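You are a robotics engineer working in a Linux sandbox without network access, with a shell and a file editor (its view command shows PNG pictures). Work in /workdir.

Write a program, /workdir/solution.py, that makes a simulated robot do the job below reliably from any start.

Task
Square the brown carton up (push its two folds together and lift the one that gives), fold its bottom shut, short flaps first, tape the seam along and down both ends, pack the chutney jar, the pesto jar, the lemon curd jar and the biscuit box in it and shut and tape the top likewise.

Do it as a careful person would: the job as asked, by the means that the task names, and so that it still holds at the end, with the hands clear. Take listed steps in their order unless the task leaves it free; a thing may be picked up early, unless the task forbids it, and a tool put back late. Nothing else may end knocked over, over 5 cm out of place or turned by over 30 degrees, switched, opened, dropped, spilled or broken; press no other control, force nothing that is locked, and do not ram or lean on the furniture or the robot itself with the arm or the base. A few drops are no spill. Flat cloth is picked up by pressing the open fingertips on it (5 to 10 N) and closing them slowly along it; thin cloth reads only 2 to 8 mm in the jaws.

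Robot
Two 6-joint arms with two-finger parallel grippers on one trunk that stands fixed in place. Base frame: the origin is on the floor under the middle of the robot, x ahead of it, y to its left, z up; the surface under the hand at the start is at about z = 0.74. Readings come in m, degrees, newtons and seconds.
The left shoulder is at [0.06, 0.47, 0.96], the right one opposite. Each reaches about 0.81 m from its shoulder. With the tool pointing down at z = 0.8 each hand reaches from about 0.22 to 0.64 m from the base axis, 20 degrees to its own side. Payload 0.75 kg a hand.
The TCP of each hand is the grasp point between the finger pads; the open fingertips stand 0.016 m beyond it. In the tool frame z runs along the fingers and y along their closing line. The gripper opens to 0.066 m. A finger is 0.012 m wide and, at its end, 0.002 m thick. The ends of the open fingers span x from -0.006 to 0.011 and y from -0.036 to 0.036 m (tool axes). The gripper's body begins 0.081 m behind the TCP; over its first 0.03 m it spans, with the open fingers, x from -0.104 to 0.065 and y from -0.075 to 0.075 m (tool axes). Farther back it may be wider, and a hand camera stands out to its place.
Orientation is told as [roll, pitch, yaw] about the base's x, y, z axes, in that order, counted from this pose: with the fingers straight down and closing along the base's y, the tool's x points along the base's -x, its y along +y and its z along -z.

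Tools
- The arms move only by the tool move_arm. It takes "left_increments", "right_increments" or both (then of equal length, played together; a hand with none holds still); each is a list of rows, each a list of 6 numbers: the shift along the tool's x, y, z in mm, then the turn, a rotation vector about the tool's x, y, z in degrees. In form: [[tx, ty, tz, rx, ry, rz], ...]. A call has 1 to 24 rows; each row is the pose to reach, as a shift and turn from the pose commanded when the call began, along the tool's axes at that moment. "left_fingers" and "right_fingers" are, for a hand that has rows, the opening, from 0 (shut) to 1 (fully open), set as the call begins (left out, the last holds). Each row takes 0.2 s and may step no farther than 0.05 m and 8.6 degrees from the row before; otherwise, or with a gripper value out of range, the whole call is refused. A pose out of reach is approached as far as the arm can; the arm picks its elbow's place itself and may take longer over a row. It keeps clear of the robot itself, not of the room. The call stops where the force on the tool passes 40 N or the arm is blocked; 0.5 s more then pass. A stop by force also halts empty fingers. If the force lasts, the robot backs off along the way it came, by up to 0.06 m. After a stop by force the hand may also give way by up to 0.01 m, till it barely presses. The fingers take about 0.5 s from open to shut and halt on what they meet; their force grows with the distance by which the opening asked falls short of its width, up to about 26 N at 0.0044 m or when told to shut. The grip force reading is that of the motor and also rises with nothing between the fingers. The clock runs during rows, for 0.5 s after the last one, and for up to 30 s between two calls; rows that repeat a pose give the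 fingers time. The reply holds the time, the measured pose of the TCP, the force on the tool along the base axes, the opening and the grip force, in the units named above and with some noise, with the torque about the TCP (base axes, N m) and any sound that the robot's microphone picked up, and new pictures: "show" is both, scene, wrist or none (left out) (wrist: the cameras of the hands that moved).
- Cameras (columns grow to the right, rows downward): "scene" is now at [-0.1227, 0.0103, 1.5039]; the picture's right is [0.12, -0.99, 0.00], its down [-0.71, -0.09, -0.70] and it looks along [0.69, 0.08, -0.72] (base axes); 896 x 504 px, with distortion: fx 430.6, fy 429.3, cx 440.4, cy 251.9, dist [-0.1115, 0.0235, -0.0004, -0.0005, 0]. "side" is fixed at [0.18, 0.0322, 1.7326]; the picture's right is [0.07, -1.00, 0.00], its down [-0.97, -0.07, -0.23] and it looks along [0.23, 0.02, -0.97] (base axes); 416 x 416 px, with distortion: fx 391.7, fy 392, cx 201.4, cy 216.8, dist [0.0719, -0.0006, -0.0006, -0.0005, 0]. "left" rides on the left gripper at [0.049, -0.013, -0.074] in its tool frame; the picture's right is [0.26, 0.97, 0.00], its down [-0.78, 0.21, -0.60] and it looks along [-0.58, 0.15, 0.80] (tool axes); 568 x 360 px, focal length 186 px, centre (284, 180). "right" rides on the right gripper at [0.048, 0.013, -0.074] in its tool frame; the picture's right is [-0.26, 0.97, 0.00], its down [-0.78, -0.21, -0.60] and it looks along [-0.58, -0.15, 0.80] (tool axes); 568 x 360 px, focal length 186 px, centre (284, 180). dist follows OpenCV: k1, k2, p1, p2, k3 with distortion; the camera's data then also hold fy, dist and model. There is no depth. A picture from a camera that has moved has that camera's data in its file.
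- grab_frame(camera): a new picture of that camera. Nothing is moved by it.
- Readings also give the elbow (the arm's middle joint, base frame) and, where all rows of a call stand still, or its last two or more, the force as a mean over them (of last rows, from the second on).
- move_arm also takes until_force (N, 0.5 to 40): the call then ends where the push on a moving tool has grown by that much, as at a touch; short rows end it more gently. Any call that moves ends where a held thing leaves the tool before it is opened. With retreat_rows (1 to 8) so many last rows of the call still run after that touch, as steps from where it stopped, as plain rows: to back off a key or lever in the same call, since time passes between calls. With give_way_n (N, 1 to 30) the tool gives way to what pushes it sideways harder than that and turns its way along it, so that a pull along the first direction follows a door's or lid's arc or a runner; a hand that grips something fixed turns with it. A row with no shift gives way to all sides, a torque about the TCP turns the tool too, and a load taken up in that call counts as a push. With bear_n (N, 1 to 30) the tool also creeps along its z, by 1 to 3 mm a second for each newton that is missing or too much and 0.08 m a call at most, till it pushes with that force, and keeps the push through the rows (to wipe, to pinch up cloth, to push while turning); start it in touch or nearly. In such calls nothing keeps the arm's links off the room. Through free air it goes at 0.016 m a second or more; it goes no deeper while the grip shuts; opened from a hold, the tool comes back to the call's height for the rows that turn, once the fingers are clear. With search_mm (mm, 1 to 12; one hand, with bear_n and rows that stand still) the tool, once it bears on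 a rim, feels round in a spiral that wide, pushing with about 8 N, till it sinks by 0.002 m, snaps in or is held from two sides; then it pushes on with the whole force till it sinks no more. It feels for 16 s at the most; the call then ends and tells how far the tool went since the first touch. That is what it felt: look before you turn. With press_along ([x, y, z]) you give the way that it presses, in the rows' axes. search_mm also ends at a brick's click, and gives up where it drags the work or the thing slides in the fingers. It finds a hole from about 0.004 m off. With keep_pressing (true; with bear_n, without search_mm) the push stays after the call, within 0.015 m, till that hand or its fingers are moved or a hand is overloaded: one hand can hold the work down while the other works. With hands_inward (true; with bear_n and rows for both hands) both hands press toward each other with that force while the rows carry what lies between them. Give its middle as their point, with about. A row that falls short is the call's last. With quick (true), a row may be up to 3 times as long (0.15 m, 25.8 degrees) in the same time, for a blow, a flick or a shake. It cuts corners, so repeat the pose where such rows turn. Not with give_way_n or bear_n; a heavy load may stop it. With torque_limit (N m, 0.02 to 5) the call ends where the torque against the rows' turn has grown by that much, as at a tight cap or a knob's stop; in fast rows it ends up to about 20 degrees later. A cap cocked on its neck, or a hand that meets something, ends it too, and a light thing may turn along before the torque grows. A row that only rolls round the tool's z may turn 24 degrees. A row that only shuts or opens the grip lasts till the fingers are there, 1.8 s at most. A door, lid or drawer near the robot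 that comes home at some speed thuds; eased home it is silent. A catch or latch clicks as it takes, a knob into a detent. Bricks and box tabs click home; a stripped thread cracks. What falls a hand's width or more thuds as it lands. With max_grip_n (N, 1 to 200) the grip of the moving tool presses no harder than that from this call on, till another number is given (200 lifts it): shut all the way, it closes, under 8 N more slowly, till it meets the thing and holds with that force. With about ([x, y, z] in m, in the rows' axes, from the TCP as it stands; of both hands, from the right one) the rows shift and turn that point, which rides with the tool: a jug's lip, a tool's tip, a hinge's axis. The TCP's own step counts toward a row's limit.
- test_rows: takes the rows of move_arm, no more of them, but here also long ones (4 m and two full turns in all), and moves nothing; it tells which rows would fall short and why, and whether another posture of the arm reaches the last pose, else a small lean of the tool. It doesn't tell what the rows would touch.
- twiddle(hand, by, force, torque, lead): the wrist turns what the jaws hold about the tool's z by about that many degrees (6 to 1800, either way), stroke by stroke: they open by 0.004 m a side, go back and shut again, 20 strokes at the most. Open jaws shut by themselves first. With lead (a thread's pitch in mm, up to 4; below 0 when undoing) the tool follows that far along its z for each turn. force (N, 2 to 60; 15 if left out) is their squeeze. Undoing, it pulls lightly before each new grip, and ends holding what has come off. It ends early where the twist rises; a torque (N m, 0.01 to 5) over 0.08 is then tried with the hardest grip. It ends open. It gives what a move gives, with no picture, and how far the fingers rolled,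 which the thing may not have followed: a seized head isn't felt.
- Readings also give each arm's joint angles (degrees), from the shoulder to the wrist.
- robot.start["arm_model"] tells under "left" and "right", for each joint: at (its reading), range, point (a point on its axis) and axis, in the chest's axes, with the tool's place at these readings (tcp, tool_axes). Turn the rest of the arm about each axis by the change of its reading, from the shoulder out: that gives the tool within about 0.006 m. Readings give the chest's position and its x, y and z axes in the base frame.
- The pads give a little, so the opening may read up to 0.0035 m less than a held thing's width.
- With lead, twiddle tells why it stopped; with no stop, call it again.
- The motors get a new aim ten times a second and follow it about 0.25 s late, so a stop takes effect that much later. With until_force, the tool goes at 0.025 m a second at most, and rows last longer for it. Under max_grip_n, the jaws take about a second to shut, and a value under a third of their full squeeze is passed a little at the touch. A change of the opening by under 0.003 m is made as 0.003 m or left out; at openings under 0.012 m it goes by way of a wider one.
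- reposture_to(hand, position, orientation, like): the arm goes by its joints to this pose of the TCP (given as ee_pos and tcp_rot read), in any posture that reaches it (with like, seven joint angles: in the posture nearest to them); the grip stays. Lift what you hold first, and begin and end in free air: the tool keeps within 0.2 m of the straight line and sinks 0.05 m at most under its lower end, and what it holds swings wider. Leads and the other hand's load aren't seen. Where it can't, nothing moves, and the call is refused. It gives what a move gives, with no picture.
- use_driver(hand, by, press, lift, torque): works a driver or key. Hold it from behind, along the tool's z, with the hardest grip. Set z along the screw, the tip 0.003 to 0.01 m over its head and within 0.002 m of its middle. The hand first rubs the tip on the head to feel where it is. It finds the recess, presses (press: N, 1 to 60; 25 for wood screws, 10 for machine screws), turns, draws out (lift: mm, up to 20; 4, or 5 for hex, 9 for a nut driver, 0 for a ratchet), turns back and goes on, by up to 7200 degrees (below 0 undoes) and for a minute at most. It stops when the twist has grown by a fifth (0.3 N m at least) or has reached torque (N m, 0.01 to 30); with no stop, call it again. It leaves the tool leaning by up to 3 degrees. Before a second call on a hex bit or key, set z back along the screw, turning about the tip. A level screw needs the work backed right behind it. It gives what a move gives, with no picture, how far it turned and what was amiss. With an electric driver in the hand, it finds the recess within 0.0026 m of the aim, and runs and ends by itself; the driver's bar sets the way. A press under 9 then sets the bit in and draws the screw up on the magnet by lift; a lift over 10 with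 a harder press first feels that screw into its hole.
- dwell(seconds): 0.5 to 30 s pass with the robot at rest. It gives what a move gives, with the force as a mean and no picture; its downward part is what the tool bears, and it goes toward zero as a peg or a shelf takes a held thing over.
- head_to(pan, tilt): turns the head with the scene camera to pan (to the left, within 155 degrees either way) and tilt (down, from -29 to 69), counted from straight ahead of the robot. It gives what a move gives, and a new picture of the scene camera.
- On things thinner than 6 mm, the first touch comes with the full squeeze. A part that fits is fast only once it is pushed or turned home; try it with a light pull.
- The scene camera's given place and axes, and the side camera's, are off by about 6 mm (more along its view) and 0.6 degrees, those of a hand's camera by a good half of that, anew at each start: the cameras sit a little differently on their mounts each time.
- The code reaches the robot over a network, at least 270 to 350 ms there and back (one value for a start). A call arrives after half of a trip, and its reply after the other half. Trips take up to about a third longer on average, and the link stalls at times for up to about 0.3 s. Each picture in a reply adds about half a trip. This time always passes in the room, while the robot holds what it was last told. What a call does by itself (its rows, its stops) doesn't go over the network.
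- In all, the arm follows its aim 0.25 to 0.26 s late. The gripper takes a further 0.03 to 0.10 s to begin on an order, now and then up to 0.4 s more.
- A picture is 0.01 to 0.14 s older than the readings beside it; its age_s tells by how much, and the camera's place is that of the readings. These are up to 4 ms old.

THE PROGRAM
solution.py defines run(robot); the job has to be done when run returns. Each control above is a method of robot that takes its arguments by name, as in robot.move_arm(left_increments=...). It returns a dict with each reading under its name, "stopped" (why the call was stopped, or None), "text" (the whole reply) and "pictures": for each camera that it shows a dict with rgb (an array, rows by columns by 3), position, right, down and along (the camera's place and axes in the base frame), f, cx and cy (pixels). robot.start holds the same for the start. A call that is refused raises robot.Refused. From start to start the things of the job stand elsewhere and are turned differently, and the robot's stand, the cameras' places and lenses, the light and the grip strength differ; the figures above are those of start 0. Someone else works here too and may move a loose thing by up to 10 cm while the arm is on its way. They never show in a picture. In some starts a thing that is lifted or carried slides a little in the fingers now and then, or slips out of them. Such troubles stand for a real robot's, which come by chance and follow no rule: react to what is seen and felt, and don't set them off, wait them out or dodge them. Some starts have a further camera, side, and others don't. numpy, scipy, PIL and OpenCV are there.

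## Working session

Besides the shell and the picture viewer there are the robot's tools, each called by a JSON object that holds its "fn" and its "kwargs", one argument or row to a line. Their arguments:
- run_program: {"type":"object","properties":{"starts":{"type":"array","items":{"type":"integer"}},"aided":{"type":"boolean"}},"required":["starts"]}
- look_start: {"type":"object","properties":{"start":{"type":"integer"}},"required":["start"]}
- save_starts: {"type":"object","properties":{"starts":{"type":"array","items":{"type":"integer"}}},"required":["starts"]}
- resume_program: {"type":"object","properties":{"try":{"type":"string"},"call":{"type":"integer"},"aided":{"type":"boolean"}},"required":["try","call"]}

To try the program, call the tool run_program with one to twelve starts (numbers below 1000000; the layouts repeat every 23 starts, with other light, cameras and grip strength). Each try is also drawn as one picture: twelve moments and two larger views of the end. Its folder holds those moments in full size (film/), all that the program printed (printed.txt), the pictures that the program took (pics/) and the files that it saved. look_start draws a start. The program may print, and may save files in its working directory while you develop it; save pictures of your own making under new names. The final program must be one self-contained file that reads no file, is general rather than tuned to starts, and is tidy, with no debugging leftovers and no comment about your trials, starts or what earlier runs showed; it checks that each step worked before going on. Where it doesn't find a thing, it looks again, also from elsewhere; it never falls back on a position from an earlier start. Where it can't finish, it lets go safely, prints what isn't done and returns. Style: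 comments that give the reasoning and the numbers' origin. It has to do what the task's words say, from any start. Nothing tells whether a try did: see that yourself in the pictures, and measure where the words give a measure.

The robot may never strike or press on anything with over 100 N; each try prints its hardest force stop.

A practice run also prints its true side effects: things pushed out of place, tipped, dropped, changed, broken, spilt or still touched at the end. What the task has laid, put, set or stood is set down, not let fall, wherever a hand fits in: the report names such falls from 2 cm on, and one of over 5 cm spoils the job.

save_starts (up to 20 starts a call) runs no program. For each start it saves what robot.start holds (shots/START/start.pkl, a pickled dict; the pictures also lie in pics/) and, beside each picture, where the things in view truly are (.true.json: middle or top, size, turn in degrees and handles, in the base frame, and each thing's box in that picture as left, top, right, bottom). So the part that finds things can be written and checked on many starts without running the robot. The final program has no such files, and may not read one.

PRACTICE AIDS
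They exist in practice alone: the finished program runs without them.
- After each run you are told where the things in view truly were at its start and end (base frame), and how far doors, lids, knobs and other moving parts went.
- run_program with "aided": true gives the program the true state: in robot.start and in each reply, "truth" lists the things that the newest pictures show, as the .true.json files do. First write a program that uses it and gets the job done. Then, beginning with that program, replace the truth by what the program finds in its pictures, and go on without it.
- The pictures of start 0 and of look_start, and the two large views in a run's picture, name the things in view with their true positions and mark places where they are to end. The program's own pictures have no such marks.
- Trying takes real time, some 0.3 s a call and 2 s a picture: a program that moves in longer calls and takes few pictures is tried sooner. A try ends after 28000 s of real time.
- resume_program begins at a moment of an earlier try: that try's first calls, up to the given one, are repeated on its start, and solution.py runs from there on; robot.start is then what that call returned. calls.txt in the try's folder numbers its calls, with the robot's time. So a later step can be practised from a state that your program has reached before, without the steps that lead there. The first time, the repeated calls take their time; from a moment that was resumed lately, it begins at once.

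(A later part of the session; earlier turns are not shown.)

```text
truly, parts that move: brown carton back bottom flap turns from 90 (shut) to 0 (open) degrees: 0 at the start, -14.6 to 90.3 on the way, 90 at the end; brown carton front bottom flap turns from 90 (shut) to 0 (open) degrees: 0 at the start, -55 to 90.3 on the way, 90 at the end; brown carton left bottom flap turns from 90 (shut) to 0 (open) degrees: 0 at the start, -1.3 to 97.7 on the way, 89.7 at the end; brown carton back wall turns from 90 (shut) to 0 (open) degrees: 178 at the start, 45 to 178 on the way, 92.5 at the end; brown carton left wall turns from 90 (shut) to 0 (open) degrees: 2 at the start, 2 to 135 on the way, 87.5 at the end; brown carton back top flap turns from 90 (shut) to 0 (open) degrees: 0 at the start, -51.3 to 90.3 on the way, 90.2 at the end; brown carton left top flap turns from 90 (shut) to 0 (open) degrees: 0 at the start, -30.7 to 105.7 on the way, 90 at the end; brown carton front top flap turns from 90 (shut) to 0 (open) degrees: 0 at the start, -49.6 to 90.3 on the way, 90.3 at the end
ALL DONE

start 161: the program ran to its end; ended at 1457 s after 849 calls; force stops 1, the hardest at 46 N; side effects: none; picture: runs/135_start161/film.png
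truly, at the start (base frame, m): brown carton middle [0.358, 0.006, 0.742], turned -72.0 degrees; chutney jar middle [0.684, 0.192, 0.778], turned 73.0 degrees; brown carton inside top [0.316, -0.008, 0.818], turned -72.0 degrees; pesto jar middle [0.605, 0.204, 0.778], turned 82.0 degrees; lemon curd jar middle [0.526, 0.217, 0.778], turned 91.0 degrees; biscuit box middle [0.447, 0.229, 0.774], turned 81.0 degrees; brown carton back wall middle [0.404, -0.137, 0.751], turned to 178.0 degrees (shut 90.0, open 0.0); brown carton back bottom flap middle [0.319, -0.164, 0.751], turned to 0.0 degrees (shut 90.0, open 0.0); brown carton left wall middle [0.351, 0.03, 0.748], turned to 2.0 degrees (shut 90.0, open 0.0); brown carton front bottom flap middle [0.274, -0.021, 0.742], turned to 0.0 degrees (shut 90.0, open 0.0); brown carton left bottom flap middle [0.27, 0.004, 0.748], turned to 0.0 degrees (shut 90.0, open 0.0); brown carton back top flap middle [0.488, -0.11, 0.751], turned to 0.0 degrees (shut 90.0, open 0.0); brown carton left top flap middle [0.432, 0.055, 0.748], turned to 0.0 degrees (shut 90.0, open 0.0); brown carton front top flap middle [0.443, 0.033, 0.742], turned to 0.0 degrees (shut 90.0, open 0.0); pantry tray middle [0.558, 0.212, 0.746], turned 81.0 degrees; yellow napkin middle [0.421, 0.549, 0.742], its own corners [[0.6, 0.373, 0.74], [0.601, 0.726, 0.74], [0.24, 0.723, 0.74], [0.24, 0.374, 0.74]], 100% lying open
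truly, at the end (base frame, m): chutney jar middle [0.27, -0.117, 0.782], turned -33.0 degrees; brown carton inside top [0.329, -0.118, 0.748], turned -33.0 degrees; pesto jar middle [0.33, -0.16, 0.781], turned -29.0 degrees; lemon curd jar middle [0.393, -0.136, 0.782], turned 38.0 degrees; biscuit box middle [0.336, -0.081, 0.776], turned 59.0 degrees; brown carton back top flap middle [0.314, -0.154, 0.843], turned to 90.2 degrees (shut 90.0, open 0.0); brown carton right top flap middle [0.385, -0.156, 0.839], turned to 90.0 degrees (shut 90.0, open 0.0); brown carton back wall middle [0.293, -0.186, 0.792], turned to 92.5 degrees (shut 90.0, open 0.0); brown carton left top flap middle [0.279, -0.084, 0.839], turned to 90.0 degrees (shut 90.0, open 0.0); brown carton front top flap middle [0.35, -0.086, 0.843], turned to 90.3 degrees (shut 90.0, open 0.0); brown carton right wall middle [0.417, -0.176, 0.792], turned to 87.5 degrees (shut 90.0, open 0.0); brown carton left wall middle [0.247, -0.064, 0.792], turned to 87.5 degrees (shut 90.0, open 0.0); brown carton back bottom flap middle [0.314, -0.154, 0.742], turned to 90.0 degrees (shut 90.0, open 0.0); brown carton left bottom flap middle [0.279, -0.084, 0.745], turned to 89.7 degrees (shut 90.0, open 0.0); brown carton front bottom flap middle [0.35, -0.086, 0.742], turned to 90.0 degrees (shut 90.0, open 0.0); pantry tray middle [0.558, 0.212, 0.746], turned 81.0 degrees
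truly, parts that move: brown carton back wall turns from 90 (shut) to 0 (open) degrees: 178 at the start, 45 to 178 on the way, 92.5 at the end; brown carton back bottom flap turns from 90 (shut) to 0 (open) degrees: 0 at the start, -14.4 to 90.3 on the way, 90 at the end; brown carton left wall turns from 90 (shut) to 0 (open) degrees: 2 at the start, 2 to 135 on the way, 87.5 at the end; brown carton front bottom flap turns from 90 (shut) to 0 (open) degrees: 0 at the start, -55.8 to 90.3 on the way, 90 at the end; brown carton left bottom flap turns from 90 (shut) to 0 (open) degrees: 0 at the start, -1.6 to 97.4 on the way, 89.7 at the end; brown carton back top flap turns from 90 (shut) to 0 (open) degrees: 0 at the start, -51 to 90.3 on the way, 90.2 at the end; brown carton left top flap turns from 90 (shut) to 0 (open) degrees: 0 at the start, -30.8 to 105.9 on the way, 90 at the end; brown carton front top flap turns from 90 (shut) to 0 (open) degrees: 0 at the start, -49.7 to 90.3 on the way, 90.3 at the end
ALL DONE

start 162: the program ran to its end; ended at 1157 s after 669 calls; force stops 0; side effects: none; picture: runs/135_start162/film.png
truly, at the start (base frame, m): brown carton middle [0.42, -0.156, 0.742], turned -81.0 degrees; chutney jar middle [0.479, 0.147, 0.778], turned -77.0 degrees; brown carton inside top [0.376, -0.163, 0.818], turned -81.0 degrees; pesto jar middle [0.554, 0.175, 0.778], turned -68.0 degrees; lemon curd jar middle [0.629, 0.203, 0.778], turned -59.0 degrees; biscuit box middle [0.704, 0.231, 0.774], turned -69.0 degrees; brown carton left bottom flap middle [0.332, -0.145, 0.748], turned to 0.0 degrees (shut 90.0, open 0.0); brown carton front bottom flap middle [0.333, -0.171, 0.742], turned to 0.0 degrees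 (shut 90.0, open 0.0); brown carton left wall middle [0.416, -0.131, 0.748], turned to 2.0 degrees (shut 90.0, open 0.0); brown carton left top flap middle [0.5, -0.117, 0.748], turned to 0.0 degrees (shut 90.0, open 0.0); brown carton front top flap middle [0.508, -0.142, 0.742], turned to 0.0 degrees (shut 90.0, open 0.0); brown carton back bottom flap middle [0.357, -0.319, 0.751], turned to 0.0 degrees (shut 90.0, open 0.0); brown carton back wall middle [0.445, -0.304, 0.751], turned to 178.0 degrees (shut 90.0, open 0.0); brown carton back top flap middle [0.533, -0.289, 0.751], turned to 0.0 degrees (shut 90.0, open 0.0); yellow napkin middle [0.471, 0.499, 0.742], its own corners [[0.65, 0.323, 0.74], [0.651, 0.676, 0.74], [0.29, 0.673, 0.74], [0.29, 0.324, 0.74]], 100% lying open
truly, at the end (base frame, m): brown carton middle [0.37, 0.026, 0.792], turned -22.0 degrees; chutney jar middle [0.407, -0.061, 0.782], turned -111.0 degrees; brown carton inside top [0.341, -0.045, 0.748], turned -22.0 degrees; pesto jar middle [0.344, -0.093, 0.781], turned -165.0 degrees; lemon curd jar middle [0.277, -0.059, 0.782], turned -158.0 degrees; biscuit box middle [0.704, 0.231, 0.774], turned -69.0 degrees; brown carton back top flap middle [0.312, -0.133, 0.878], turned to -23.0 degrees (shut 90.0, open 0.0); brown carton right top flap middle [0.451, -0.09, 0.875], turned to -21.9 degrees (shut 90.0, open 0.0); brown carton front top flap middle [0.375, 0.039, 0.878], turned to -22.4 degrees (shut 90.0, open 0.0); brown carton back wall middle [0.317, -0.119, 0.792], turned to 92.6 degrees (shut 90.0, open 0.0); brown carton left top flap middle [0.236, -0.003, 0.875], turned to -22.0 degrees (shut 90.0, open 0.0); brown carton right wall middle [0.438, -0.085, 0.792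], turned to 87.4 degrees (shut 90.0, open 0.0); brown carton back bottom flap middle [0.332, -0.083, 0.742], turned to 90.0 degrees (shut 90.0, open 0.0); brown carton left wall middle [0.249, -0.008, 0.792], turned to 87.4 degrees (shut 90.0, open 0.0); brown carton left bottom flap middle [0.285, -0.021, 0.745], turned to 89.7 degrees (shut 90.0, open 0.0); brown carton front bottom flap middle [0.355, -0.01, 0.742], turned to 90.0 degrees (shut 90.0, open 0.0)
truly, parts that move: brown carton left bottom flap turns from 90 (shut) to 0 (open) degrees: 0 at the start, -1.2 to 99.2 on the way, 89.7 at the end; brown carton front bottom flap turns from 90 (shut) to 0 (open) degrees: 0 at the start, -54.3 to 90.3 on the way, 90 at the end; brown carton left wall turns from 90 (shut) to 0 (open) degrees: 2 at the start, 2 to 135 on the way, 87.4 at the end; brown carton left top flap turns from 90 (shut) to 0 (open) degrees: 0 at the start, -30.9 to 0.9 on the way, -22 at the end; brown carton front top flap turns from 90 (shut) to 0 (open) degrees: 0 at the start, -48.1 to 3.4 on the way, -22.4 at the end; brown carton back bottom flap turns from 90 (shut) to 0 (open) degrees: 0 at the start, -13.2 to 90.3 on the way, 90 at the end; brown carton back wall turns from 90 (shut) to 0 (open) degrees: 178 at the start, 45 to 178 on the way, 92.6 at the end; brown carton back top flap turns from 90 (shut) to 0 (open) degrees: 0 at the start, -49.1 to 5.6 on the way, -23 at the end
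While packing: a thing is no longer where it was.
While packing: a thing is no longer where it was.
While packing: a thing is no longer where it was.
While packing: a thing is no longer where it was.
While packing: a thing is no longer where it was.
While packing: a thing is no longer where it was.
NOT DONE packing

start 163: the program ran to its end; ended at 1524 s after 907 calls; force stops 0; side effects: none; picture: runs/135_start163/film.png
truly, at the start (base frame, m): brown carton middle [0.429, -0.182, 0.742], turned -73.0 degrees; chutney jar middle [0.392, 0.156, 0.778], turned -81.0 degrees; brown carton inside top [0.386, -0.195, 0.818], turned -73.0 degrees; pesto jar middle [0.468, 0.179, 0.778], turned -72.0 degrees; lemon curd jar middle [0.545, 0.202, 0.778], turned -63.0 degrees; biscuit box middle [0.622, 0.225, 0.774], turned -73.0 degrees; brown carton left bottom flap middle [0.34, -0.183, 0.748], turned to 0.0 degrees (shut 90.0, open 0.0); brown carton front bottom flap middle [0.344, -0.208, 0.742], turned to 0.0 degrees (shut 90.0, open 0.0); brown carton left wall middle [0.421, -0.158, 0.748], turned to 2.0 degrees (shut 90.0, open 0.0); brown carton left top flap middle [0.502, -0.132, 0.748], turned to 0.0 degrees (shut 90.0, open 0.0); brown carton front top flap middle [0.513, -0.155, 0.742], turned to 0.0 degrees (shut 90.0, open 0.0); brown carton back bottom flap middle [0.389, -0.351, 0.751], turned to 0.0 degrees (shut 90.0, open 0.0); brown carton back wall middle [0.473, -0.325, 0.751], turned to 178.0 degrees (shut 90.0, open 0.0); brown carton back top flap middle [0.558, -0.298, 0.751], turned to 0.0 degrees (shut 90.0, open 0.0); pantry tray middle [0.514, 0.193, 0.746], turned -73.0 degrees
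truly, at the end (base frame, m): chutney jar middle [0.396, -0.143, 0.782], turned -119.0 degrees; pesto jar middle [0.327, -0.164, 0.78], turned -174.0 degrees; lemon curd jar middle [0.266, -0.124, 0.782], turned -171.0 degrees; biscuit box middle [0.34, -0.086, 0.777], turned -121.0 degrees; brown carton back top flap middle [0.319, -0.155, 0.843], turned to 90.2 degrees (shut 90.0, open 0.0); brown carton right top flap middle [0.39, -0.156, 0.839], turned to 90.0 degrees (shut 90.0, open 0.0); brown carton back wall middle [0.299, -0.187, 0.792], turned to 92.5 degrees (shut 90.0, open 0.0); brown carton left top flap middle [0.284, -0.086, 0.839], turned to 90.0 degrees (shut 90.0, open 0.0); brown carton front top flap middle [0.355, -0.087, 0.843], turned to 90.3 degrees (shut 90.0, open 0.0); brown carton right wall middle [0.423, -0.176, 0.792], turned to 87.5 degrees (shut 90.0, open 0.0); brown carton left wall middle [0.251, -0.067, 0.792], turned to 87.5 degrees (shut 90.0, open 0.0); brown carton back bottom flap middle [0.319, -0.155, 0.742], turned to 90.0 degrees (shut 90.0, open 0.0); brown carton left bottom flap middle [0.284, -0.086, 0.745], turned to 89.7 degrees (shut 90.0, open 0.0); brown carton front bottom flap middle [0.355, -0.087, 0.742], turned to 90.0 degrees (shut 90.0, open 0.0); pantry tray middle [0.514, 0.193, 0.746], turned -73.0 degrees; yellow napkin middle [0.471, 0.499, 0.742], its own corners [[0.65, 0.323, 0.74], [0.651, 0.676, 0.74], [0.29, 0.673, 0.74], [0.29, 0.324, 0.74]], 100% lying open
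truly, parts that move: brown carton left bottom flap turns from 90 (shut) to 0 (open) degrees: 0 at the start, -0.5 to 95.9 on the way, 89.7 at the end; brown carton front bottom flap turns from 90 (shut) to 0 (open) degrees: 0 at the start, -54.7 to 90.3 on the way, 90 at the end; brown carton left wall turns from 90 (shut) to 0 (open) degrees: 2 at the start, 2 to 135 on the way, 87.5 at the end; brown carton left top flap turns from 90 (shut) to 0 (open) degrees: 0 at the start, -28.3 to 108.1 on the way, 90 at the end; brown carton front top flap turns from 90 (shut) to 0 (open) degrees: 0 at the start, -52.1 to 90.3 on the way, 90.3 at the end; brown carton back bottom flap turns from 90 (shut) to 0 (open) degrees: 0 at the start, -14.1 to 90.3 on the way, 90 at the end; brown carton back wall turns from 90 (shut) to 0 (open) degrees: 178 at the start, 45 to 178 on the way, 92.5 at the end; brown carton back top flap turns from 90 (shut) to 0 (open) degrees: 0 at the start, -52 to 90.3 on the way, 90.2 at the end
While shutting and taping the bottom: the tape gun does not sit in the hand as it should.
ALL DONE

start 164: the program ran to its end; ended at 1381 s after 805 calls; force stops 0; side effects: none; picture: runs/135_start164/film.png
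truly, at the start (base frame, m): brown carton middle [0.434, -0.184, 0.742], turned -57.0 degrees; chutney jar middle [0.54, 0.04, 0.778], turned 55.0 degrees; brown carton inside top [0.397, -0.209, 0.818], turned -57.0 degrees; pesto jar middle [0.469, 0.077, 0.778], turned 64.0 degrees; lemon curd jar middle [0.397, 0.113, 0.778], turned 73.0 degrees; biscuit box middle [0.326, 0.15, 0.774], turned 63.0 degrees; brown carton left bottom flap middle [0.349, -0.21, 0.748], turned to 0.0 degrees (shut 90.0, open 0.0); brown carton front bottom flap middle [0.36, -0.233, 0.742], turned to 0.0 degrees (shut 90.0, open 0.0); brown carton left wall middle [0.421, -0.163, 0.748], turned to 2.0 degrees (shut 90.0, open 0.0); pantry tray middle [0.426, 0.099, 0.746], turned 63.0 degrees; brown carton back bottom flap middle [0.442, -0.358, 0.751], turned to 0.0 degrees (shut 90.0, open 0.0); brown carton left top flap middle [0.492, -0.117, 0.748], turned to 0.0 degrees (shut 90.0, open 0.0); brown carton back wall middle [0.516, -0.31, 0.751], turned to 178.0 degrees (shut 90.0, open 0.0); brown carton front top flap middle [0.509, -0.136, 0.742], turned to 0.0 degrees (shut 90.0, open 0.0); brown carton back top flap middle [0.591, -0.261, 0.751], turned to 0.0 degrees (shut 90.0, open 0.0)
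truly, at the end (base frame, m): brown carton middle [0.37, -0.052, 0.792], turned -32.0 degrees; chutney jar middle [0.272, -0.114, 0.782], turned 1.0 degrees; brown carton inside top [0.329, -0.117, 0.748], turned -32.0 degrees; pesto jar middle [0.33, -0.163, 0.781], turned 22.0 degrees; lemon curd jar middle [0.394, -0.14, 0.782], turned 86.0 degrees; biscuit box middle [0.332, -0.082, 0.776], turned 61.0 degrees; brown carton back top flap middle [0.314, -0.153, 0.843], turned to 90.2 degrees (shut 90.0, open 0.0); brown carton right top flap middle [0.385, -0.154, 0.839], turned to 90.0 degrees (shut 90.0, open 0.0); brown carton back wall middle [0.294, -0.186, 0.792], turned to 92.4 degrees (shut 90.0, open 0.0); brown carton left top flap middle [0.279, -0.084, 0.839], turned to 90.0 degrees (shut 90.0, open 0.0); brown carton front top flap middle [0.35, -0.085, 0.843], turned to 90.3 degrees (shut 90.0, open 0.0); brown carton right wall middle [0.418, -0.173, 0.792], turned to 87.6 degrees (shut 90.0, open 0.0); brown carton left wall middle [0.245, -0.065, 0.792], turned to 87.6 degrees (shut 90.0, open 0.0); brown carton back bottom flap middle [0.314, -0.153, 0.742], turned to 90.0 degrees (shut 90.0, open 0.0); brown carton left bottom flap middle [0.279, -0.084, 0.745], turned to 89.7 degrees (shut 90.0, open 0.0); brown carton front bottom flap middle [0.35, -0.085, 0.742], turned to 90.0 degrees (shut 90.0, open 0.0)
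truly, parts that move: brown carton left bottom flap turns from 90 (shut) to 0 (open) degrees: 0 at the start, -2.8 to 95.7 on the way, 89.7 at the end; brown carton front bottom flap turns from 90 (shut) to 0 (open) degrees: 0 at the start, -57 to 90.3 on the way, 90 at the end; brown carton left wall turns from 90 (shut) to 0 (open) degrees: 2 at the start, 2 to 135 on the way, 87.6 at the end; brown carton back bottom flap turns from 90 (shut) to 0 (open) degrees: 0 at the start, -15 to 90.3 on the way, 90 at the end; brown carton left top flap turns from 90 (shut) to 0 (open) degrees: 0 at the start, -30.8 to 106.8 on the way, 90 at the end; brown carton back wall turns from 90 (shut) to 0 (open) degrees: 178 at the start, 45 to 178 on the way, 92.4 at the end; brown carton front top flap turns from 90 (shut) to 0 (open) degrees: 0 at the start, -50.3 to 90.3 on the way, 90.3 at the end; brown carton back top flap turns from 90 (shut) to 0 (open) degrees: 0 at the start, -50.2 to 90.3 on the way, 90.2 at the end
ALL DONE

start 165: the program ran to its end; ended at 1336 s after 794 calls; force stops 0; side effects: none; picture: runs/135_start165/film.png
truly, at the start (base frame, m): chutney jar middle [0.547, 0.175, 0.778], turned 80.0 degrees; brown carton inside top [0.461, -0.113, 0.818], turned -112.0 degrees; pesto jar middle [0.467, 0.178, 0.778], turned 89.0 degrees; lemon curd jar middle [0.387, 0.18, 0.778], turned 98.0 degrees; biscuit box middle [0.307, 0.183, 0.774], turned 88.0 degrees; pantry tray middle [0.419, 0.179, 0.746], turned 88.0 degrees; brown carton back bottom flap middle [0.363, -0.235, 0.751], turned to 0.0 degrees (shut 90.0, open 0.0); brown carton front bottom flap middle [0.42, -0.096, 0.742], turned to 0.0 degrees (shut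 90.0, open 0.0); brown carton left bottom flap middle [0.433, -0.074, 0.748], turned to 0.0 degrees (shut 90.0, open 0.0); brown carton right bottom flap middle [0.358, -0.26, 0.744], turned to -0.0 degrees (shut 90.0, open 0.0); brown carton back wall middle [0.446, -0.268, 0.751], turned to 178.0 degrees (shut 90.0, open 0.0); brown carton left wall middle [0.512, -0.106, 0.748], turned to 2.0 degrees (shut 90.0, open 0.0)
truly, at the end (base frame, m): chutney jar middle [0.264, -0.124, 0.782], turned -26.0 degrees; brown carton inside top [0.33, -0.122, 0.748], turned -34.0 degrees; pesto jar middle [0.327, -0.163, 0.78], turned -14.0 degrees; lemon curd jar middle [0.393, -0.143, 0.782], turned 59.0 degrees; biscuit box middle [0.337, -0.084, 0.776], turned 58.0 degrees; brown carton back top flap middle [0.314, -0.157, 0.843], turned to 90.2 degrees (shut 90.0, open 0.0); brown carton right top flap middle [0.385, -0.16, 0.839], turned to 90.0 degrees (shut 90.0, open 0.0); brown carton back wall middle [0.293, -0.189, 0.792], turned to 92.6 degrees (shut 90.0, open 0.0); brown carton left top flap middle [0.281, -0.087, 0.839], turned to 90.0 degrees (shut 90.0, open 0.0); brown carton front top flap middle [0.352, -0.089, 0.843], turned to 90.3 degrees (shut 90.0, open 0.0); brown carton right wall middle [0.418, -0.18, 0.792], turned to 87.4 degrees (shut 90.0, open 0.0); brown carton left wall middle [0.248, -0.067, 0.792], turned to 87.4 degrees (shut 90.0, open 0.0); brown carton back bottom flap middle [0.314, -0.157, 0.742], turned to 90.0 degrees (shut 90.0, open 0.0); pantry tray middle [0.419, 0.179, 0.746], turned 88.0 degrees; brown carton left bottom flap middle [0.281, -0.087, 0.745], turned to 89.7 degrees (shut 90.0, open 0.0); brown carton front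 bottom flap middle [0.352, -0.089, 0.742], turned to 90.0 degrees (shut 90.0, open 0.0)
truly, parts that move: brown carton back bottom flap turns from 90 (shut) to 0 (open) degrees: 0 at the start, -14 to 90.3 on the way, 90 at the end; brown carton front bottom flap turns from 90 (shut) to 0 (open) degrees: 0 at the start, -54 to 90.3 on the way, 90 at the end; brown carton left bottom flap turns from 90 (shut) to 0 (open) degrees: 0 at the start, -1.2 to 98.5 on the way, 89.7 at the end; brown carton right bottom flap turns from 90 (shut) to 0 (open) degrees: -0 at the start, -0.4 to 106.1 on the way, 89.7 at the end; brown carton back wall turns from 90 (shut) to 0 (open) degrees: 178 at the start, 45 to 178 on the way, 92.6 at the end; brown carton left wall turns from 90 (shut) to 0 (open) degrees: 2 at the start, 2 to 135 on the way, 87.4 at the end; brown carton back top flap turns from 90 (shut) to 0 (open) degrees: 0 at the start, -54.1 to 90.4 on the way, 90.2 at the end; brown carton front top flap turns from 90 (shut) to 0 (open) degrees: 0 at the start, -52.9 to 90.3 on the way, 90.3 at the end
ALL DONE

start 166: the program ran to its end; ended at 1393 s after 827 calls; force stops 0; side effects: none; picture: runs/135_start166/film.png
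truly, at the start (base frame, m): brown carton middle [0.365, -0.046, 0.742], turned -101.0 degrees; chutney jar middle [0.648, 0.282, 0.778], turned 98.0 degrees; brown carton inside top [0.322, -0.037, 0.818], turned -101.0 degrees; pesto jar middle [0.571, 0.26, 0.778], turned 107.0 degrees; lemon curd jar middle [0.494, 0.237, 0.778], turned 116.0 degrees; biscuit box middle [0.418, 0.215, 0.774], turned 106.0 degrees; brown carton left wall middle [0.37, -0.021, 0.748], turned to 2.0 degrees (shut 90.0, open 0.0); brown carton left bottom flap middle [0.287, -0.004, 0.748], turned to 0.0 degrees (shut 90.0, open 0.0); brown carton front bottom flap middle [0.278, -0.028, 0.742], turned to 0.0 degrees (shut 90.0, open 0.0); brown carton back wall middle [0.336, -0.193, 0.751], turned to 178.0 degrees (shut 90.0, open 0.0); brown carton left top flap middle [0.454, -0.038, 0.748], turned to 0.0 degrees (shut 90.0, open 0.0); brown carton front top flap middle [0.452, -0.063, 0.742], turned to 0.0 degrees (shut 90.0, open 0.0); brown carton back bottom flap middle [0.249, -0.175, 0.751], turned to 0.0 degrees (shut 90.0, open 0.0); brown carton back top flap middle [0.423, -0.21, 0.751], turned to 0.0 degrees (shut 90.0, open 0.0); pantry tray middle [0.525, 0.246, 0.746], turned 106.0 degrees; red tape gun middle [0.393, -0.42, 0.769], turned -7.0 degrees
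truly, at the end (base frame, m): chutney jar middle [0.267, -0.122, 0.782], turned -19.0 degrees; brown carton inside top [0.331, -0.117, 0.748], turned -32.0 degrees; pesto jar middle [0.328, -0.162, 0.781], turned -7.0 degrees; lemon curd jar middle [0.397, -0.139, 0.782], turned 65.0 degrees; biscuit box middle [0.335, -0.076, 0.777], turned 60.0 degrees; brown carton back top flap middle [0.316, -0.154, 0.843], turned to 90.2 degrees (shut 90.0, open 0.0); brown carton right top flap middle [0.387, -0.154, 0.839], turned to 90.0 degrees (shut 90.0, open 0.0); brown carton back wall middle [0.296, -0.186, 0.792], turned to 92.6 degrees (shut 90.0, open 0.0); brown carton left top flap middle [0.281, -0.084, 0.839], turned to 90.0 degrees (shut 90.0, open 0.0); brown carton front top flap middle [0.352, -0.085, 0.843], turned to 90.3 degrees (shut 90.0, open 0.0); brown carton right wall middle [0.421, -0.173, 0.792], turned to 87.4 degrees (shut 90.0, open 0.0); brown carton left wall middle [0.248, -0.065, 0.792], turned to 87.4 degrees (shut 90.0, open 0.0); brown carton back bottom flap middle [0.316, -0.154, 0.742], turned to 90.0 degrees (shut 90.0, open 0.0); red tape gun middle [0.395, -0.423, 0.769], turned -9.0 degrees; brown carton left bottom flap middle [0.281, -0.084, 0.745], turned to 89.7 degrees (shut 90.0, open 0.0); brown carton front bottom flap middle [0.352, -0.085, 0.742], turned to 90.0 degrees (shut 90.0, open 0.0)
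truly, parts that move: brown carton left wall turns from 90 (shut) to 0 (open) degrees: 2 at the start, 2 to 135 on the way, 87.4 at the end; brown carton left bottom flap turns from 90 (shut) to 0 (open) degrees: 0 at the start, -2 to 95.6 on the way, 89.7 at the end; brown carton front bottom flap turns from 90 (shut) to 0 (open) degrees: 0 at the start, -55.3 to 90.3 on the way, 90 at the end; brown carton back wall turns from 90 (shut) to 0 (open) degrees: 178 at the start, 45 to 178 on the way, 92.6 at the end; brown carton left top flap turns from 90 (shut) to 0 (open) degrees: 0 at the start, -30.7 to 107.4 on the way, 90 at the end; brown carton front top flap turns from 90 (shut) to 0 (open) degrees: 0 at the start, -53.6 to 90.3 on the way, 90.3 at the end; brown carton back bottom flap turns from 90 (shut) to 0 (open) degrees: 0 at the start, -15.2 to 90.3 on the way, 90 at the end; brown carton back top flap turns from 90 (shut) to 0 (open) degrees: 0 at the start, -54 to 90.3 on the way, 90.2 at the end
ALL DONE
```

```bash
cd /workdir; cat src/h_pack.py; sed -n 1,100p src/b_vision2.py
```

```text
# ----------------------------------------------------------------------------
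# Packing, by the left hand.
# ----------------------------------------------------------------------------
# Places in the carton: along and across from its middle, then the hand's heading from the seam's, its tilt and
# its roll.  Found by a search for the widest gap (9 mm) between things, fingers, gripper and boards.
JAR_SLOTS = (-0.059, -0.015, -37, 12, -7), (-0.021, 0.034, -95, 21, -1), (0.059, 0.033, -93, 15, 9)
BISCUIT_SLOT = 0.022, -0.033, 1, -1, -9
DEPTH = 0.018  # of the fingertips below a thing's top


class Thing:
    """A jar, or with `way` for its long direction the biscuit box; `top` is the middle of its top."""

    def __init__(self, top, way=None):
        self.top, self.way = top, way
        self.jar = way is None
        self.width, self.height = JAR if self.jar else BISCUITS

    def near(self, other, within):
        return self.jar == other.jar and np.linalg.norm(self.top - other.top) < within

    def posts(self):
        ends = [self.top] if self.jar else np.linspace(self.top - self.way * 0.025, self.top + self.way * 0.025, 3)
        return posts(ends, 0.027, self.top[2])


def things_in(job, view, around, half):
    """The things near `around` that are not in the carton."""
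    found = [*map(Thing, find_jars(view, around, half)), *(Thing(*box) for box in find_biscuits(view, around, half))]
    return [thing for thing in found if (abs((thing.top - job.carton.centre) @ job.carton.axes)[:2] > (0.11, 0.085)).any()]


def sight_things(job):
    """The things still to pack, nearest to the left shoulder first.

    A thing counts once two pictures agree on its place; a pattern on the table shifts between them.
    """
    left, middle = job.body.left, job.tray.mean(0)
    things, seen, packed = [], [], sum(thing.jar for thing in job.packed)
    for swing, back in ((0, 0.14), (25, 0.1), (0, 0.2), (-25, 0.1), (0, 0.05), (25, 0.18)):
        out = turn(Z, swing) @ unit(flat(middle - left.shoulder))
        job.body.travel({left: tips_at(flat(middle) - out * back + Z * 1.0, leaning(out, 10))}, fingers={left: 1})
        found = things_in(job, job.eyes.look("left"), middle, 0.27)
        for thing in found:
            if any(thing.near(other, 0.007) for other in seen):
                things = [other for other in things if not thing.near(other, 0.04)] + [thing]
        seen += found
        if len(things) + len(job.packed) >= 4 and sum(thing.jar for thing in things) + packed == 3:
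            break
    return sorted(things, key=lambda thing: np.linalg.norm(thing.top - left.shoulder))


def holding(top, out, tilt):
    return tips_at(top - Z * DEPTH, leaning(out, tilt))


def elbow_room(job, pose, others):
    obstacles = np.vstack([NOTHING, *(other.posts() for other in others)])
    return min(0.012, *(leeway(job.body.left, (pose[0] + Z * up, pose[1]), obstacles, job.carton) for up in (0, 0.03)))


def thing_grasp(job, thing, tilt, others):
    """How good the best way to take a thing is, and the hand's heading and tilt for it: as near to `tilt` as may be."""
    out = bearing(thing.top - job.body.left.shoulder)
    yaws = range(-60, 61, 10) if thing.jar else [wrap(bearing(thing.way) - out, 180)]
    return max((elbow_room(job, holding(thing.top, heading(out + yaw), lean), others)
                - 0.0004 * abs(lean - tilt) - 0.00003 * abs(yaw - 10), out + yaw, lean)
               for yaw in yaws for lean in range(tilt - 6, 58, 3))


def take_thing(job, thing, tilt, others):
    """Look again from ever closer, and grip.  Returns the hand's heading and tilt."""
    body, left = job.body, job.body.left
    _, yaw, lean = thing_grasp(job, thing, tilt, others)
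    for stand_off in (0.09, 0.05):
        point, axes = holding(thing.top, heading(yaw), lean)
        over = point + unit(Z - axes[:, 2]) * stand_off, axes
        body.travel({left: over}, fingers={left: 1})
        body.settle(left)
        seen = [other for other in things_in(job, job.eyes.look("left"), thing.top, 0.08) if thing.near(other, 0.025)]
        if not seen:
            raise Failed("a thing is no longer where it was")
        thing.top, thing.way = seen[0].top, seen[0].way
        if not thing.jar:
            yaw += wrap(bearing(thing.way) - yaw, 180)
    body.move({left: holding(thing.top, heading(yaw), lean)}, step=0.012)
    body.grip({left: 0}, max_grip_n=200 if thing.jar else 12)  # a hard grip would dent the biscuit box
    job.carried = thing, left.goal
    check_hold(left, thing)
    return yaw, lean


def check_hold(arm, thing):
    if abs(arm.gap + 0.0015 - thing.width) > 0.004:
        raise Failed("the left hand has no proper hold of what it is to pack")


def stand(job):
    """Let go of the thing that the left hand has stood on the tray."""
    body, left = job.body, job.body.left
    body.grip({left: 1}, max_grip_n=200)
    job.carried = None
    body.move({left: left.shifted(unit(Z - left.goal[1][:, 2]) * 0.06)})


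def put_back(job):
    """Bring the carried thing back to where it was taken, if it is still in the hand."""
    body, left = job.body, job.body.left
    thing, (point, axes) = job.carried
    if left.gap > thing.width / 2:
        if np.linalg.norm(left.goal[0] - point) > 0.02:
            body.move({left: [(flat(left.goal[0]) + Z * 1.0, left.goal[1]), (flat(point) + Z * 1.0, axes)]}, step=0.015)
            body.place({left: (point + Z * 0.03, axes)}, step=0.015)
            body.feel({left: -Z}, 0.04, lag=0.003)
    stand(job)


def bring_nearer(job, thing, tilt, others):
    """A far thing is only reached with a slanting hand: stand it on the tray's emptied part to take it anew."""
    body, left = job.body, job.body.left
    # A heavy jar is taken with slant to spare: at full stretch the joints' friction can read as 40 N.
    yaw, lean = take_thing(job, thing, tilt + 18 * thing.jar, others)
    obstacles = np.vstack([NOTHING, *(other.posts() for other in others)])

    def merit(top):
        return min(thing_grasp(job, Thing(top, thing.way), tilt, others)[0], distance(top[None] - Z, obstacles) - 0.035,
                   elbow_room(job, holding(top, heading(yaw), lean), others))

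    top = max(flat(midline(job.tray, 0.12, 9)) + Z * thing.top[2], key=merit)
    body.move({left: left.shifted(Z * 0.02)}, step=0.007)
    body.move({left: holding(top + Z * 0.02, heading(yaw), lean)}, step=0.02)
    body.move({left: holding(top, heading(yaw), lean)}, step=0.008)
    stand(job)
    thing.top = top


def put_in(job, thing, slot):
    """Carry the held thing over the spread flaps and set it down in its place."""
    body, left = job.body, job.body.left
    along, across, yaw, tilt, roll = slot

    def hand(up):
        carton = squared(job.carton)
        lean = carton.axes @ turn(Z, yaw) @ turn(X, roll)
        floor = TABLE + 2 * BOARD + 0.001 + thing.width / 2 * abs(np.sin(np.radians(roll)))
        foot = flat(carton.centre) + carton.axes @ vec(along, across, floor + up)
        return tips_at(foot + lean @ Z * (thing.height - DEPTH), lean @ leaning(-X, tilt))

    middle = flat(job.carton.centre)
    near = unit(flat(left.shoulder - middle))
    body.move({left: [left.shifted(Z * 0.04), left.shifted(Z * 0.1 + unit(flat(left.shoulder - left.tips)) * 0.03)]}, step=0.015)
    check_hold(left, thing)
    body.move({left: [(middle + near * 0.22 + Z * 1.0, left.goal[1]), (middle + near * 0.08 + Z * 1.0, hand(0)[1])]}, step=0.02)
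    if astray(job.locate(STANDING), for_packing(job)) > 0.03:
        raise Failed("the carton has been moved")
    middle = flat(job.carton.centre)
    body.move({left: (middle * 0.3 + flat(hand(0)[0]) * 0.7 + Z * 0.95, hand(0)[1])}, step=0.015)
    body.place({left: hand(0.085)}, step=0.012)
    check_hold(left, thing)
    body.move({left: hand(0.012)}, step=0.01)
    body.feel({left: -Z}, 0.024, lag=0.003)
    left.take_stock()  # or the pressing hand would drop onto the thing next to it
    with contextlib.suppress(Stopped):
        body.grip({left: min(1, (thing.width + 0.009) / 0.066)}, max_grip_n=200)
    if left.gap < thing.width + 0.002:
        raise Failed("the fingers do not open inside the carton")
    job.packed.append(thing)
    job.carried = None
    body.move({left: [left.shifted(Z * 0.02 - left.goal[1][:, 2] * 0.02), ((middle + flat(hand(0)[0])) / 2 + Z * 0.94, hand(0)[1]),
                      (middle + near * 0.08 + Z * 0.97, hand(0)[1])]}, step=0.012)
    body.move({left: (middle + near * 0.18 + Z * 1.02, hand(0)[1])})


def pack_next(job):
    things = sight_things(job)
    if not things:
        raise Failed("not all things to pack are to be seen")
    thing, *others = things
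    slot = JAR_SLOTS[sum(other.jar for other in job.packed)] if thing.jar else BISCUIT_SLOT
    if thing_grasp(job, thing, slot[3], others)[2] > slot[3] + 6:
        bring_nearer(job, thing, slot[3], others)
    take_thing(job, thing, slot[3], others)
    put_in(job, thing, slot)


def pack(job):
    draw_to(job, for_packing(job))
    while len(job.packed) < 4:
        pack_next(job)
    job.body.travel({job.body.left: PARKED})


# ----------------------------------------------------------------------------
# The other things.  Each is sought in a plan: the picture as it would fall on the level of the thing's top.
# ----------------------------------------------------------------------------
TRAY_FLOOR = TABLE + 0.004
JAR = vec(0.052, 0.069)  # width between the jaws, height
BISCUITS = vec(0.045, 0.06)


class Plan:
    """A square of `half` metres around `centre` at 1 mm a pixel; rows run along x, columns along y."""

    def __init__(self, view, centre, half):
        self.half = round(half * 1000)
        self.centre = centre
        cells = np.indices((2 * self.half + 1,) * 2).reshape(2, -1).T
        pixels = view.project(self.point(cells)).reshape(2 * self.half + 1, -1, 2)
        self.log = np.log(np.nan_to_num(view.sample(view.rgb, pixels)) + 6)
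        self.red, self.green, self.blue = np.moveaxis(self.log, 2, 0)

    def point(self, cells):
        return self.centre + (np.asarray(cells) - self.half) / 1000 @ np.eye(3)[:2]

    def blobs(self, mask, least):
        """Middle, long direction, length and width of each patch of at least `least` square millimetres."""
        labels, count = ndimage.label(cv2.morphologyEx(mask.astype(np.uint8), cv2.MORPH_OPEN, np.ones((3, 3))))
        for label in 1 + np.flatnonzero(np.bincount(labels.ravel(), minlength=count + 1)[1:] >= least):
            points = self.point(np.argwhere(labels == label))
            way = np.linalg.eigh(np.cov(points.T))[1][:, 2]
            across = np.cross(Z, way)
            ends = np.percentile(points @ np.column_stack([way, across]), (0.5, 99.5), axis=0)
            yield way * ends[:, 0].mean() + across * ends[:, 1].mean() + Z * self.centre[2], way, *(ends[1] - ends[0])


def best_cell(score):
    return np.array(np.unravel_index(score.argmax(), score.shape))


def find_jars(view, around, half):
    """The middles of the lids: even discs of 24 mm radius, golden or glaring, with an edge all round."""
    plan = Plan(view, flat(around) + Z * (TRAY_FLOOR + JAR[1]), half)
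    smooth = cv2.GaussianBlur(plan.log, (0, 0), 1)

    def step(way, inner, outer):
        ends = [cv2.warpAffine(smooth, np.column_stack([np.eye(2), way[:2] * radius]), smooth.shape[:2])
                for radius in (inner, outer)]
        change = np.linalg.norm(ends[1] - ends[0], axis=2)
        return change / (change + 0.2)

    ways = [heading(angle) for angle in range(0, 360, 15)]
    edges = np.sort([step(way, 22, 26) for way in ways], axis=0)
    rough = np.mean([step(way, 14, 18) for way in ways[::2]], axis=0)
    tint, orange = plan.red - plan.blue, plan.red - plan.green
    gold = (tint > 0.2) & (orange > -0.12) & (orange < 0.33 * tint) | (plan.green > np.log(view.glare))
    score = (edges.mean(0) + edges[:8].mean(0) - rough) / 2 * cv2.blur(gold.astype(np.float32), (31, 31)) ** 2
    found = []
    while score.max() > (0.36 if half > 0.1 else 0.3):
        cell = best_cell(score)
        found.append(plan.point(cell))
        cv2.circle(score, cell[::-1].tolist(), 45, 0, -1)
    return found


def find_biscuits(view, around, half):
    """Middle and long direction of the biscuit box's top: pale, with a dark frame of 39 by 72 mm round its name.

    Glare and blur take most of the frame's contrast, so only its shape counts.  It matches by over 0.8, and
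    nothing else by 0.7; from close by and aslant it may be 0.6, but then it is known where to look.
    """
    plan = Plan(view, flat(around) + Z * (TRAY_FLOOR + BISCUITS[1]), half)
    pale = (plan.red - plan.blue < 0.28) & (plan.green < np.maximum(plan.red + 0.1, plan.blue)) & (plan.blue > np.log(100))
    layers = np.dstack([cv2.GaussianBlur(plan.blue, (0, 0), 1.4), pale]).astype(np.float32)
    rows, columns = abs(np.mgrid[-39:40, -20:21])
    frame = np.exp(-(np.maximum(rows - 36, columns - 19.3) / 3) ** 2)
    pattern = -np.float32(frame + 0.25 * np.exp(-(rows / 9) ** 2 - (columns / 13) ** 2))

    def match(yaw):
        turning = cv2.getRotationMatrix2D((plan.half,) * 2, -yaw, 1)
        light, white = cv2.split(cv2.warpAffine(layers, turning, layers.shape[:2]))
        steps = []
        for axis, size, edge in ((0, (30, 3), 36), (1, (3, 62), 19)):
            line = cv2.blur(light, size)
            steps += [np.roll(line, sign * (edge - 7), axis) - np.roll(line, sign * edge, axis) for sign in (1, -1)]
        shape = np.pad(cv2.matchTemplate(light, pattern, cv2.TM_CCOEFF_NORMED), ((39, 39), (20, 20)))
        score = shape * np.clip(np.min(steps, 0) / 0.04, 0, 1) * cv2.blur(white, (29, 61)) ** 2
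        cell = best_cell(score)
        return score.max(), yaw, (cv2.invertAffineTransform(turning) @ (*cell[::-1], 1))[::-1]

    rough = max(map(match, range(-90, 90, 6)), key=lambda entry: entry[0])[1]
    score, yaw, cell = max(map(match, range(rough - 4, rough + 5)), key=lambda entry: entry[0])
    return [(plan.point(cell), heading(yaw))] if score > (0.73 if half > 0.1 else 0.55) else []


def find_tray(view):
    """Points round the rim of the green tray."""
    plan = Plan(view, vec(0.5, 0.15, TABLE + 0.01), 0.36)
    green = (plan.green - plan.red > 0.15) & (plan.green - plan.blue > 0.05)
    green = ndimage.binary_opening(green, iterations=2)
    labels = ndimage.label(ndimage.maximum_filter(green, 61))[0] * green  # what stands on it cuts it in pieces
```

```bash
cd /workdir && W=170 ./L 135 '\*\*|STOPPED' | grep -v "ALL DONE"; sed -n '/== pack /,$p' runs/135_start162/log.txt | head -40 | cut -c1-170
```

```text
---- 135_start135
---- 135_start154
---- 135_start157
** 432 While shutting and taping the bottom: the tape does not cover the seam and both ends. seal:2022
---- 135_start160
---- 135_start161
STOPPED 123 stopped in row 1 (right hand): the force on the tool passed its limit at 46 N (the readings are from after the pop_open:1232
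---- 135_start162
** 576 While packing: a thing is no longer where it was. pack:2324 pack_next:2316 bring_nearer:2257 take_thing:2217
** 593 While packing: a thing is no longer where it was. pack:2324 pack_next:2316 bring_nearer:2257 take_thing:2217
** 610 While packing: a thing is no longer where it was. pack:2324 pack_next:2316 bring_nearer:2257 take_thing:2217
** 627 While packing: a thing is no longer where it was. pack:2324 pack_next:2316 bring_nearer:2257 take_thing:2217
** 644 While packing: a thing is no longer where it was. pack:2324 pack_next:2316 bring_nearer:2257 take_thing:2217
** 661 While packing: a thing is no longer where it was. pack:2324 pack_next:2316 bring_nearer:2257 take_thing:2217
** 667 NOT DONE packing
---- 135_start163
** 323 While shutting and taping the bottom: the tape gun does not sit in the hand as it should. seal:2020 lay_tape:1910
---- 135_start164
---- 135_start165
---- 135_start166
---- 135_start31
---- 135_start78
23:18
== pack call 474 t 808
#492 put_in:2289 sh(96) T (344 -46 792) yaw 158 tilt 0 c93 u(-22 -22 -23 -22) | d(0 -4 -2) r(-1 1 -1) c-1 u(-0 -1 -0 -0)
#524 put_in:2289 sh(95) T (344 -46 792) yaw 158 tilt 0 c93 u(-22 -22 -23 -22) | d(0 -4 -2) r(-1 1 -1) c-1 u(-0 -1 -0 0)
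#554 put_in:2289 sh(97) T (344 -46 792) yaw 158 tilt 0 c93 u(-22 -22 -23 -22) | d(1 -4 -3) r(-1 1 -1) c-1 u(-0 -1 -0 -0)
** 576 While packing: a thing is no longer where it was. pack:2324 pack_next:2316 bring_nearer:2257 take_thing:2217
== let_go call 576 t 993
== pack' call 583 t 1006
** 593 While packing: a thing is no longer where it was. pack:2324 pack_next:2316 bring_nearer:2257 take_thing:2217
== let_go' call 593 t 1022
== pack'' call 600 t 1035
** 610 While packing: a thing is no longer where it was. pack:2324 pack_next:2316 bring_nearer:2257 take_thing:2217
== let_go'' call 610 t 1051
== pack''' call 617 t 1064
** 627 While packing: a thing is no longer where it was. pack:2324 pack_next:2316 bring_nearer:2257 take_thing:2217
== let_go''' call 627 t 1080
== pack'''' call 634 t 1094
** 644 While packing: a thing is no longer where it was. pack:2324 pack_next:2316 bring_nearer:2257 take_thing:2217
== let_go'''' call 644 t 1110
== pack''''' call 651 t 1123
** 661 While packing: a thing is no longer where it was. pack:2324 pack_next:2316 bring_nearer:2257 take_thing:2217
== let_go''''' call 661 t 1139
** 667 NOT DONE packing
== end call 667 t 1153
#668 run:2566 end T (344 -46 792) yaw 158 tilt 0 c93 u(-22 -22 -23 -22)
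```

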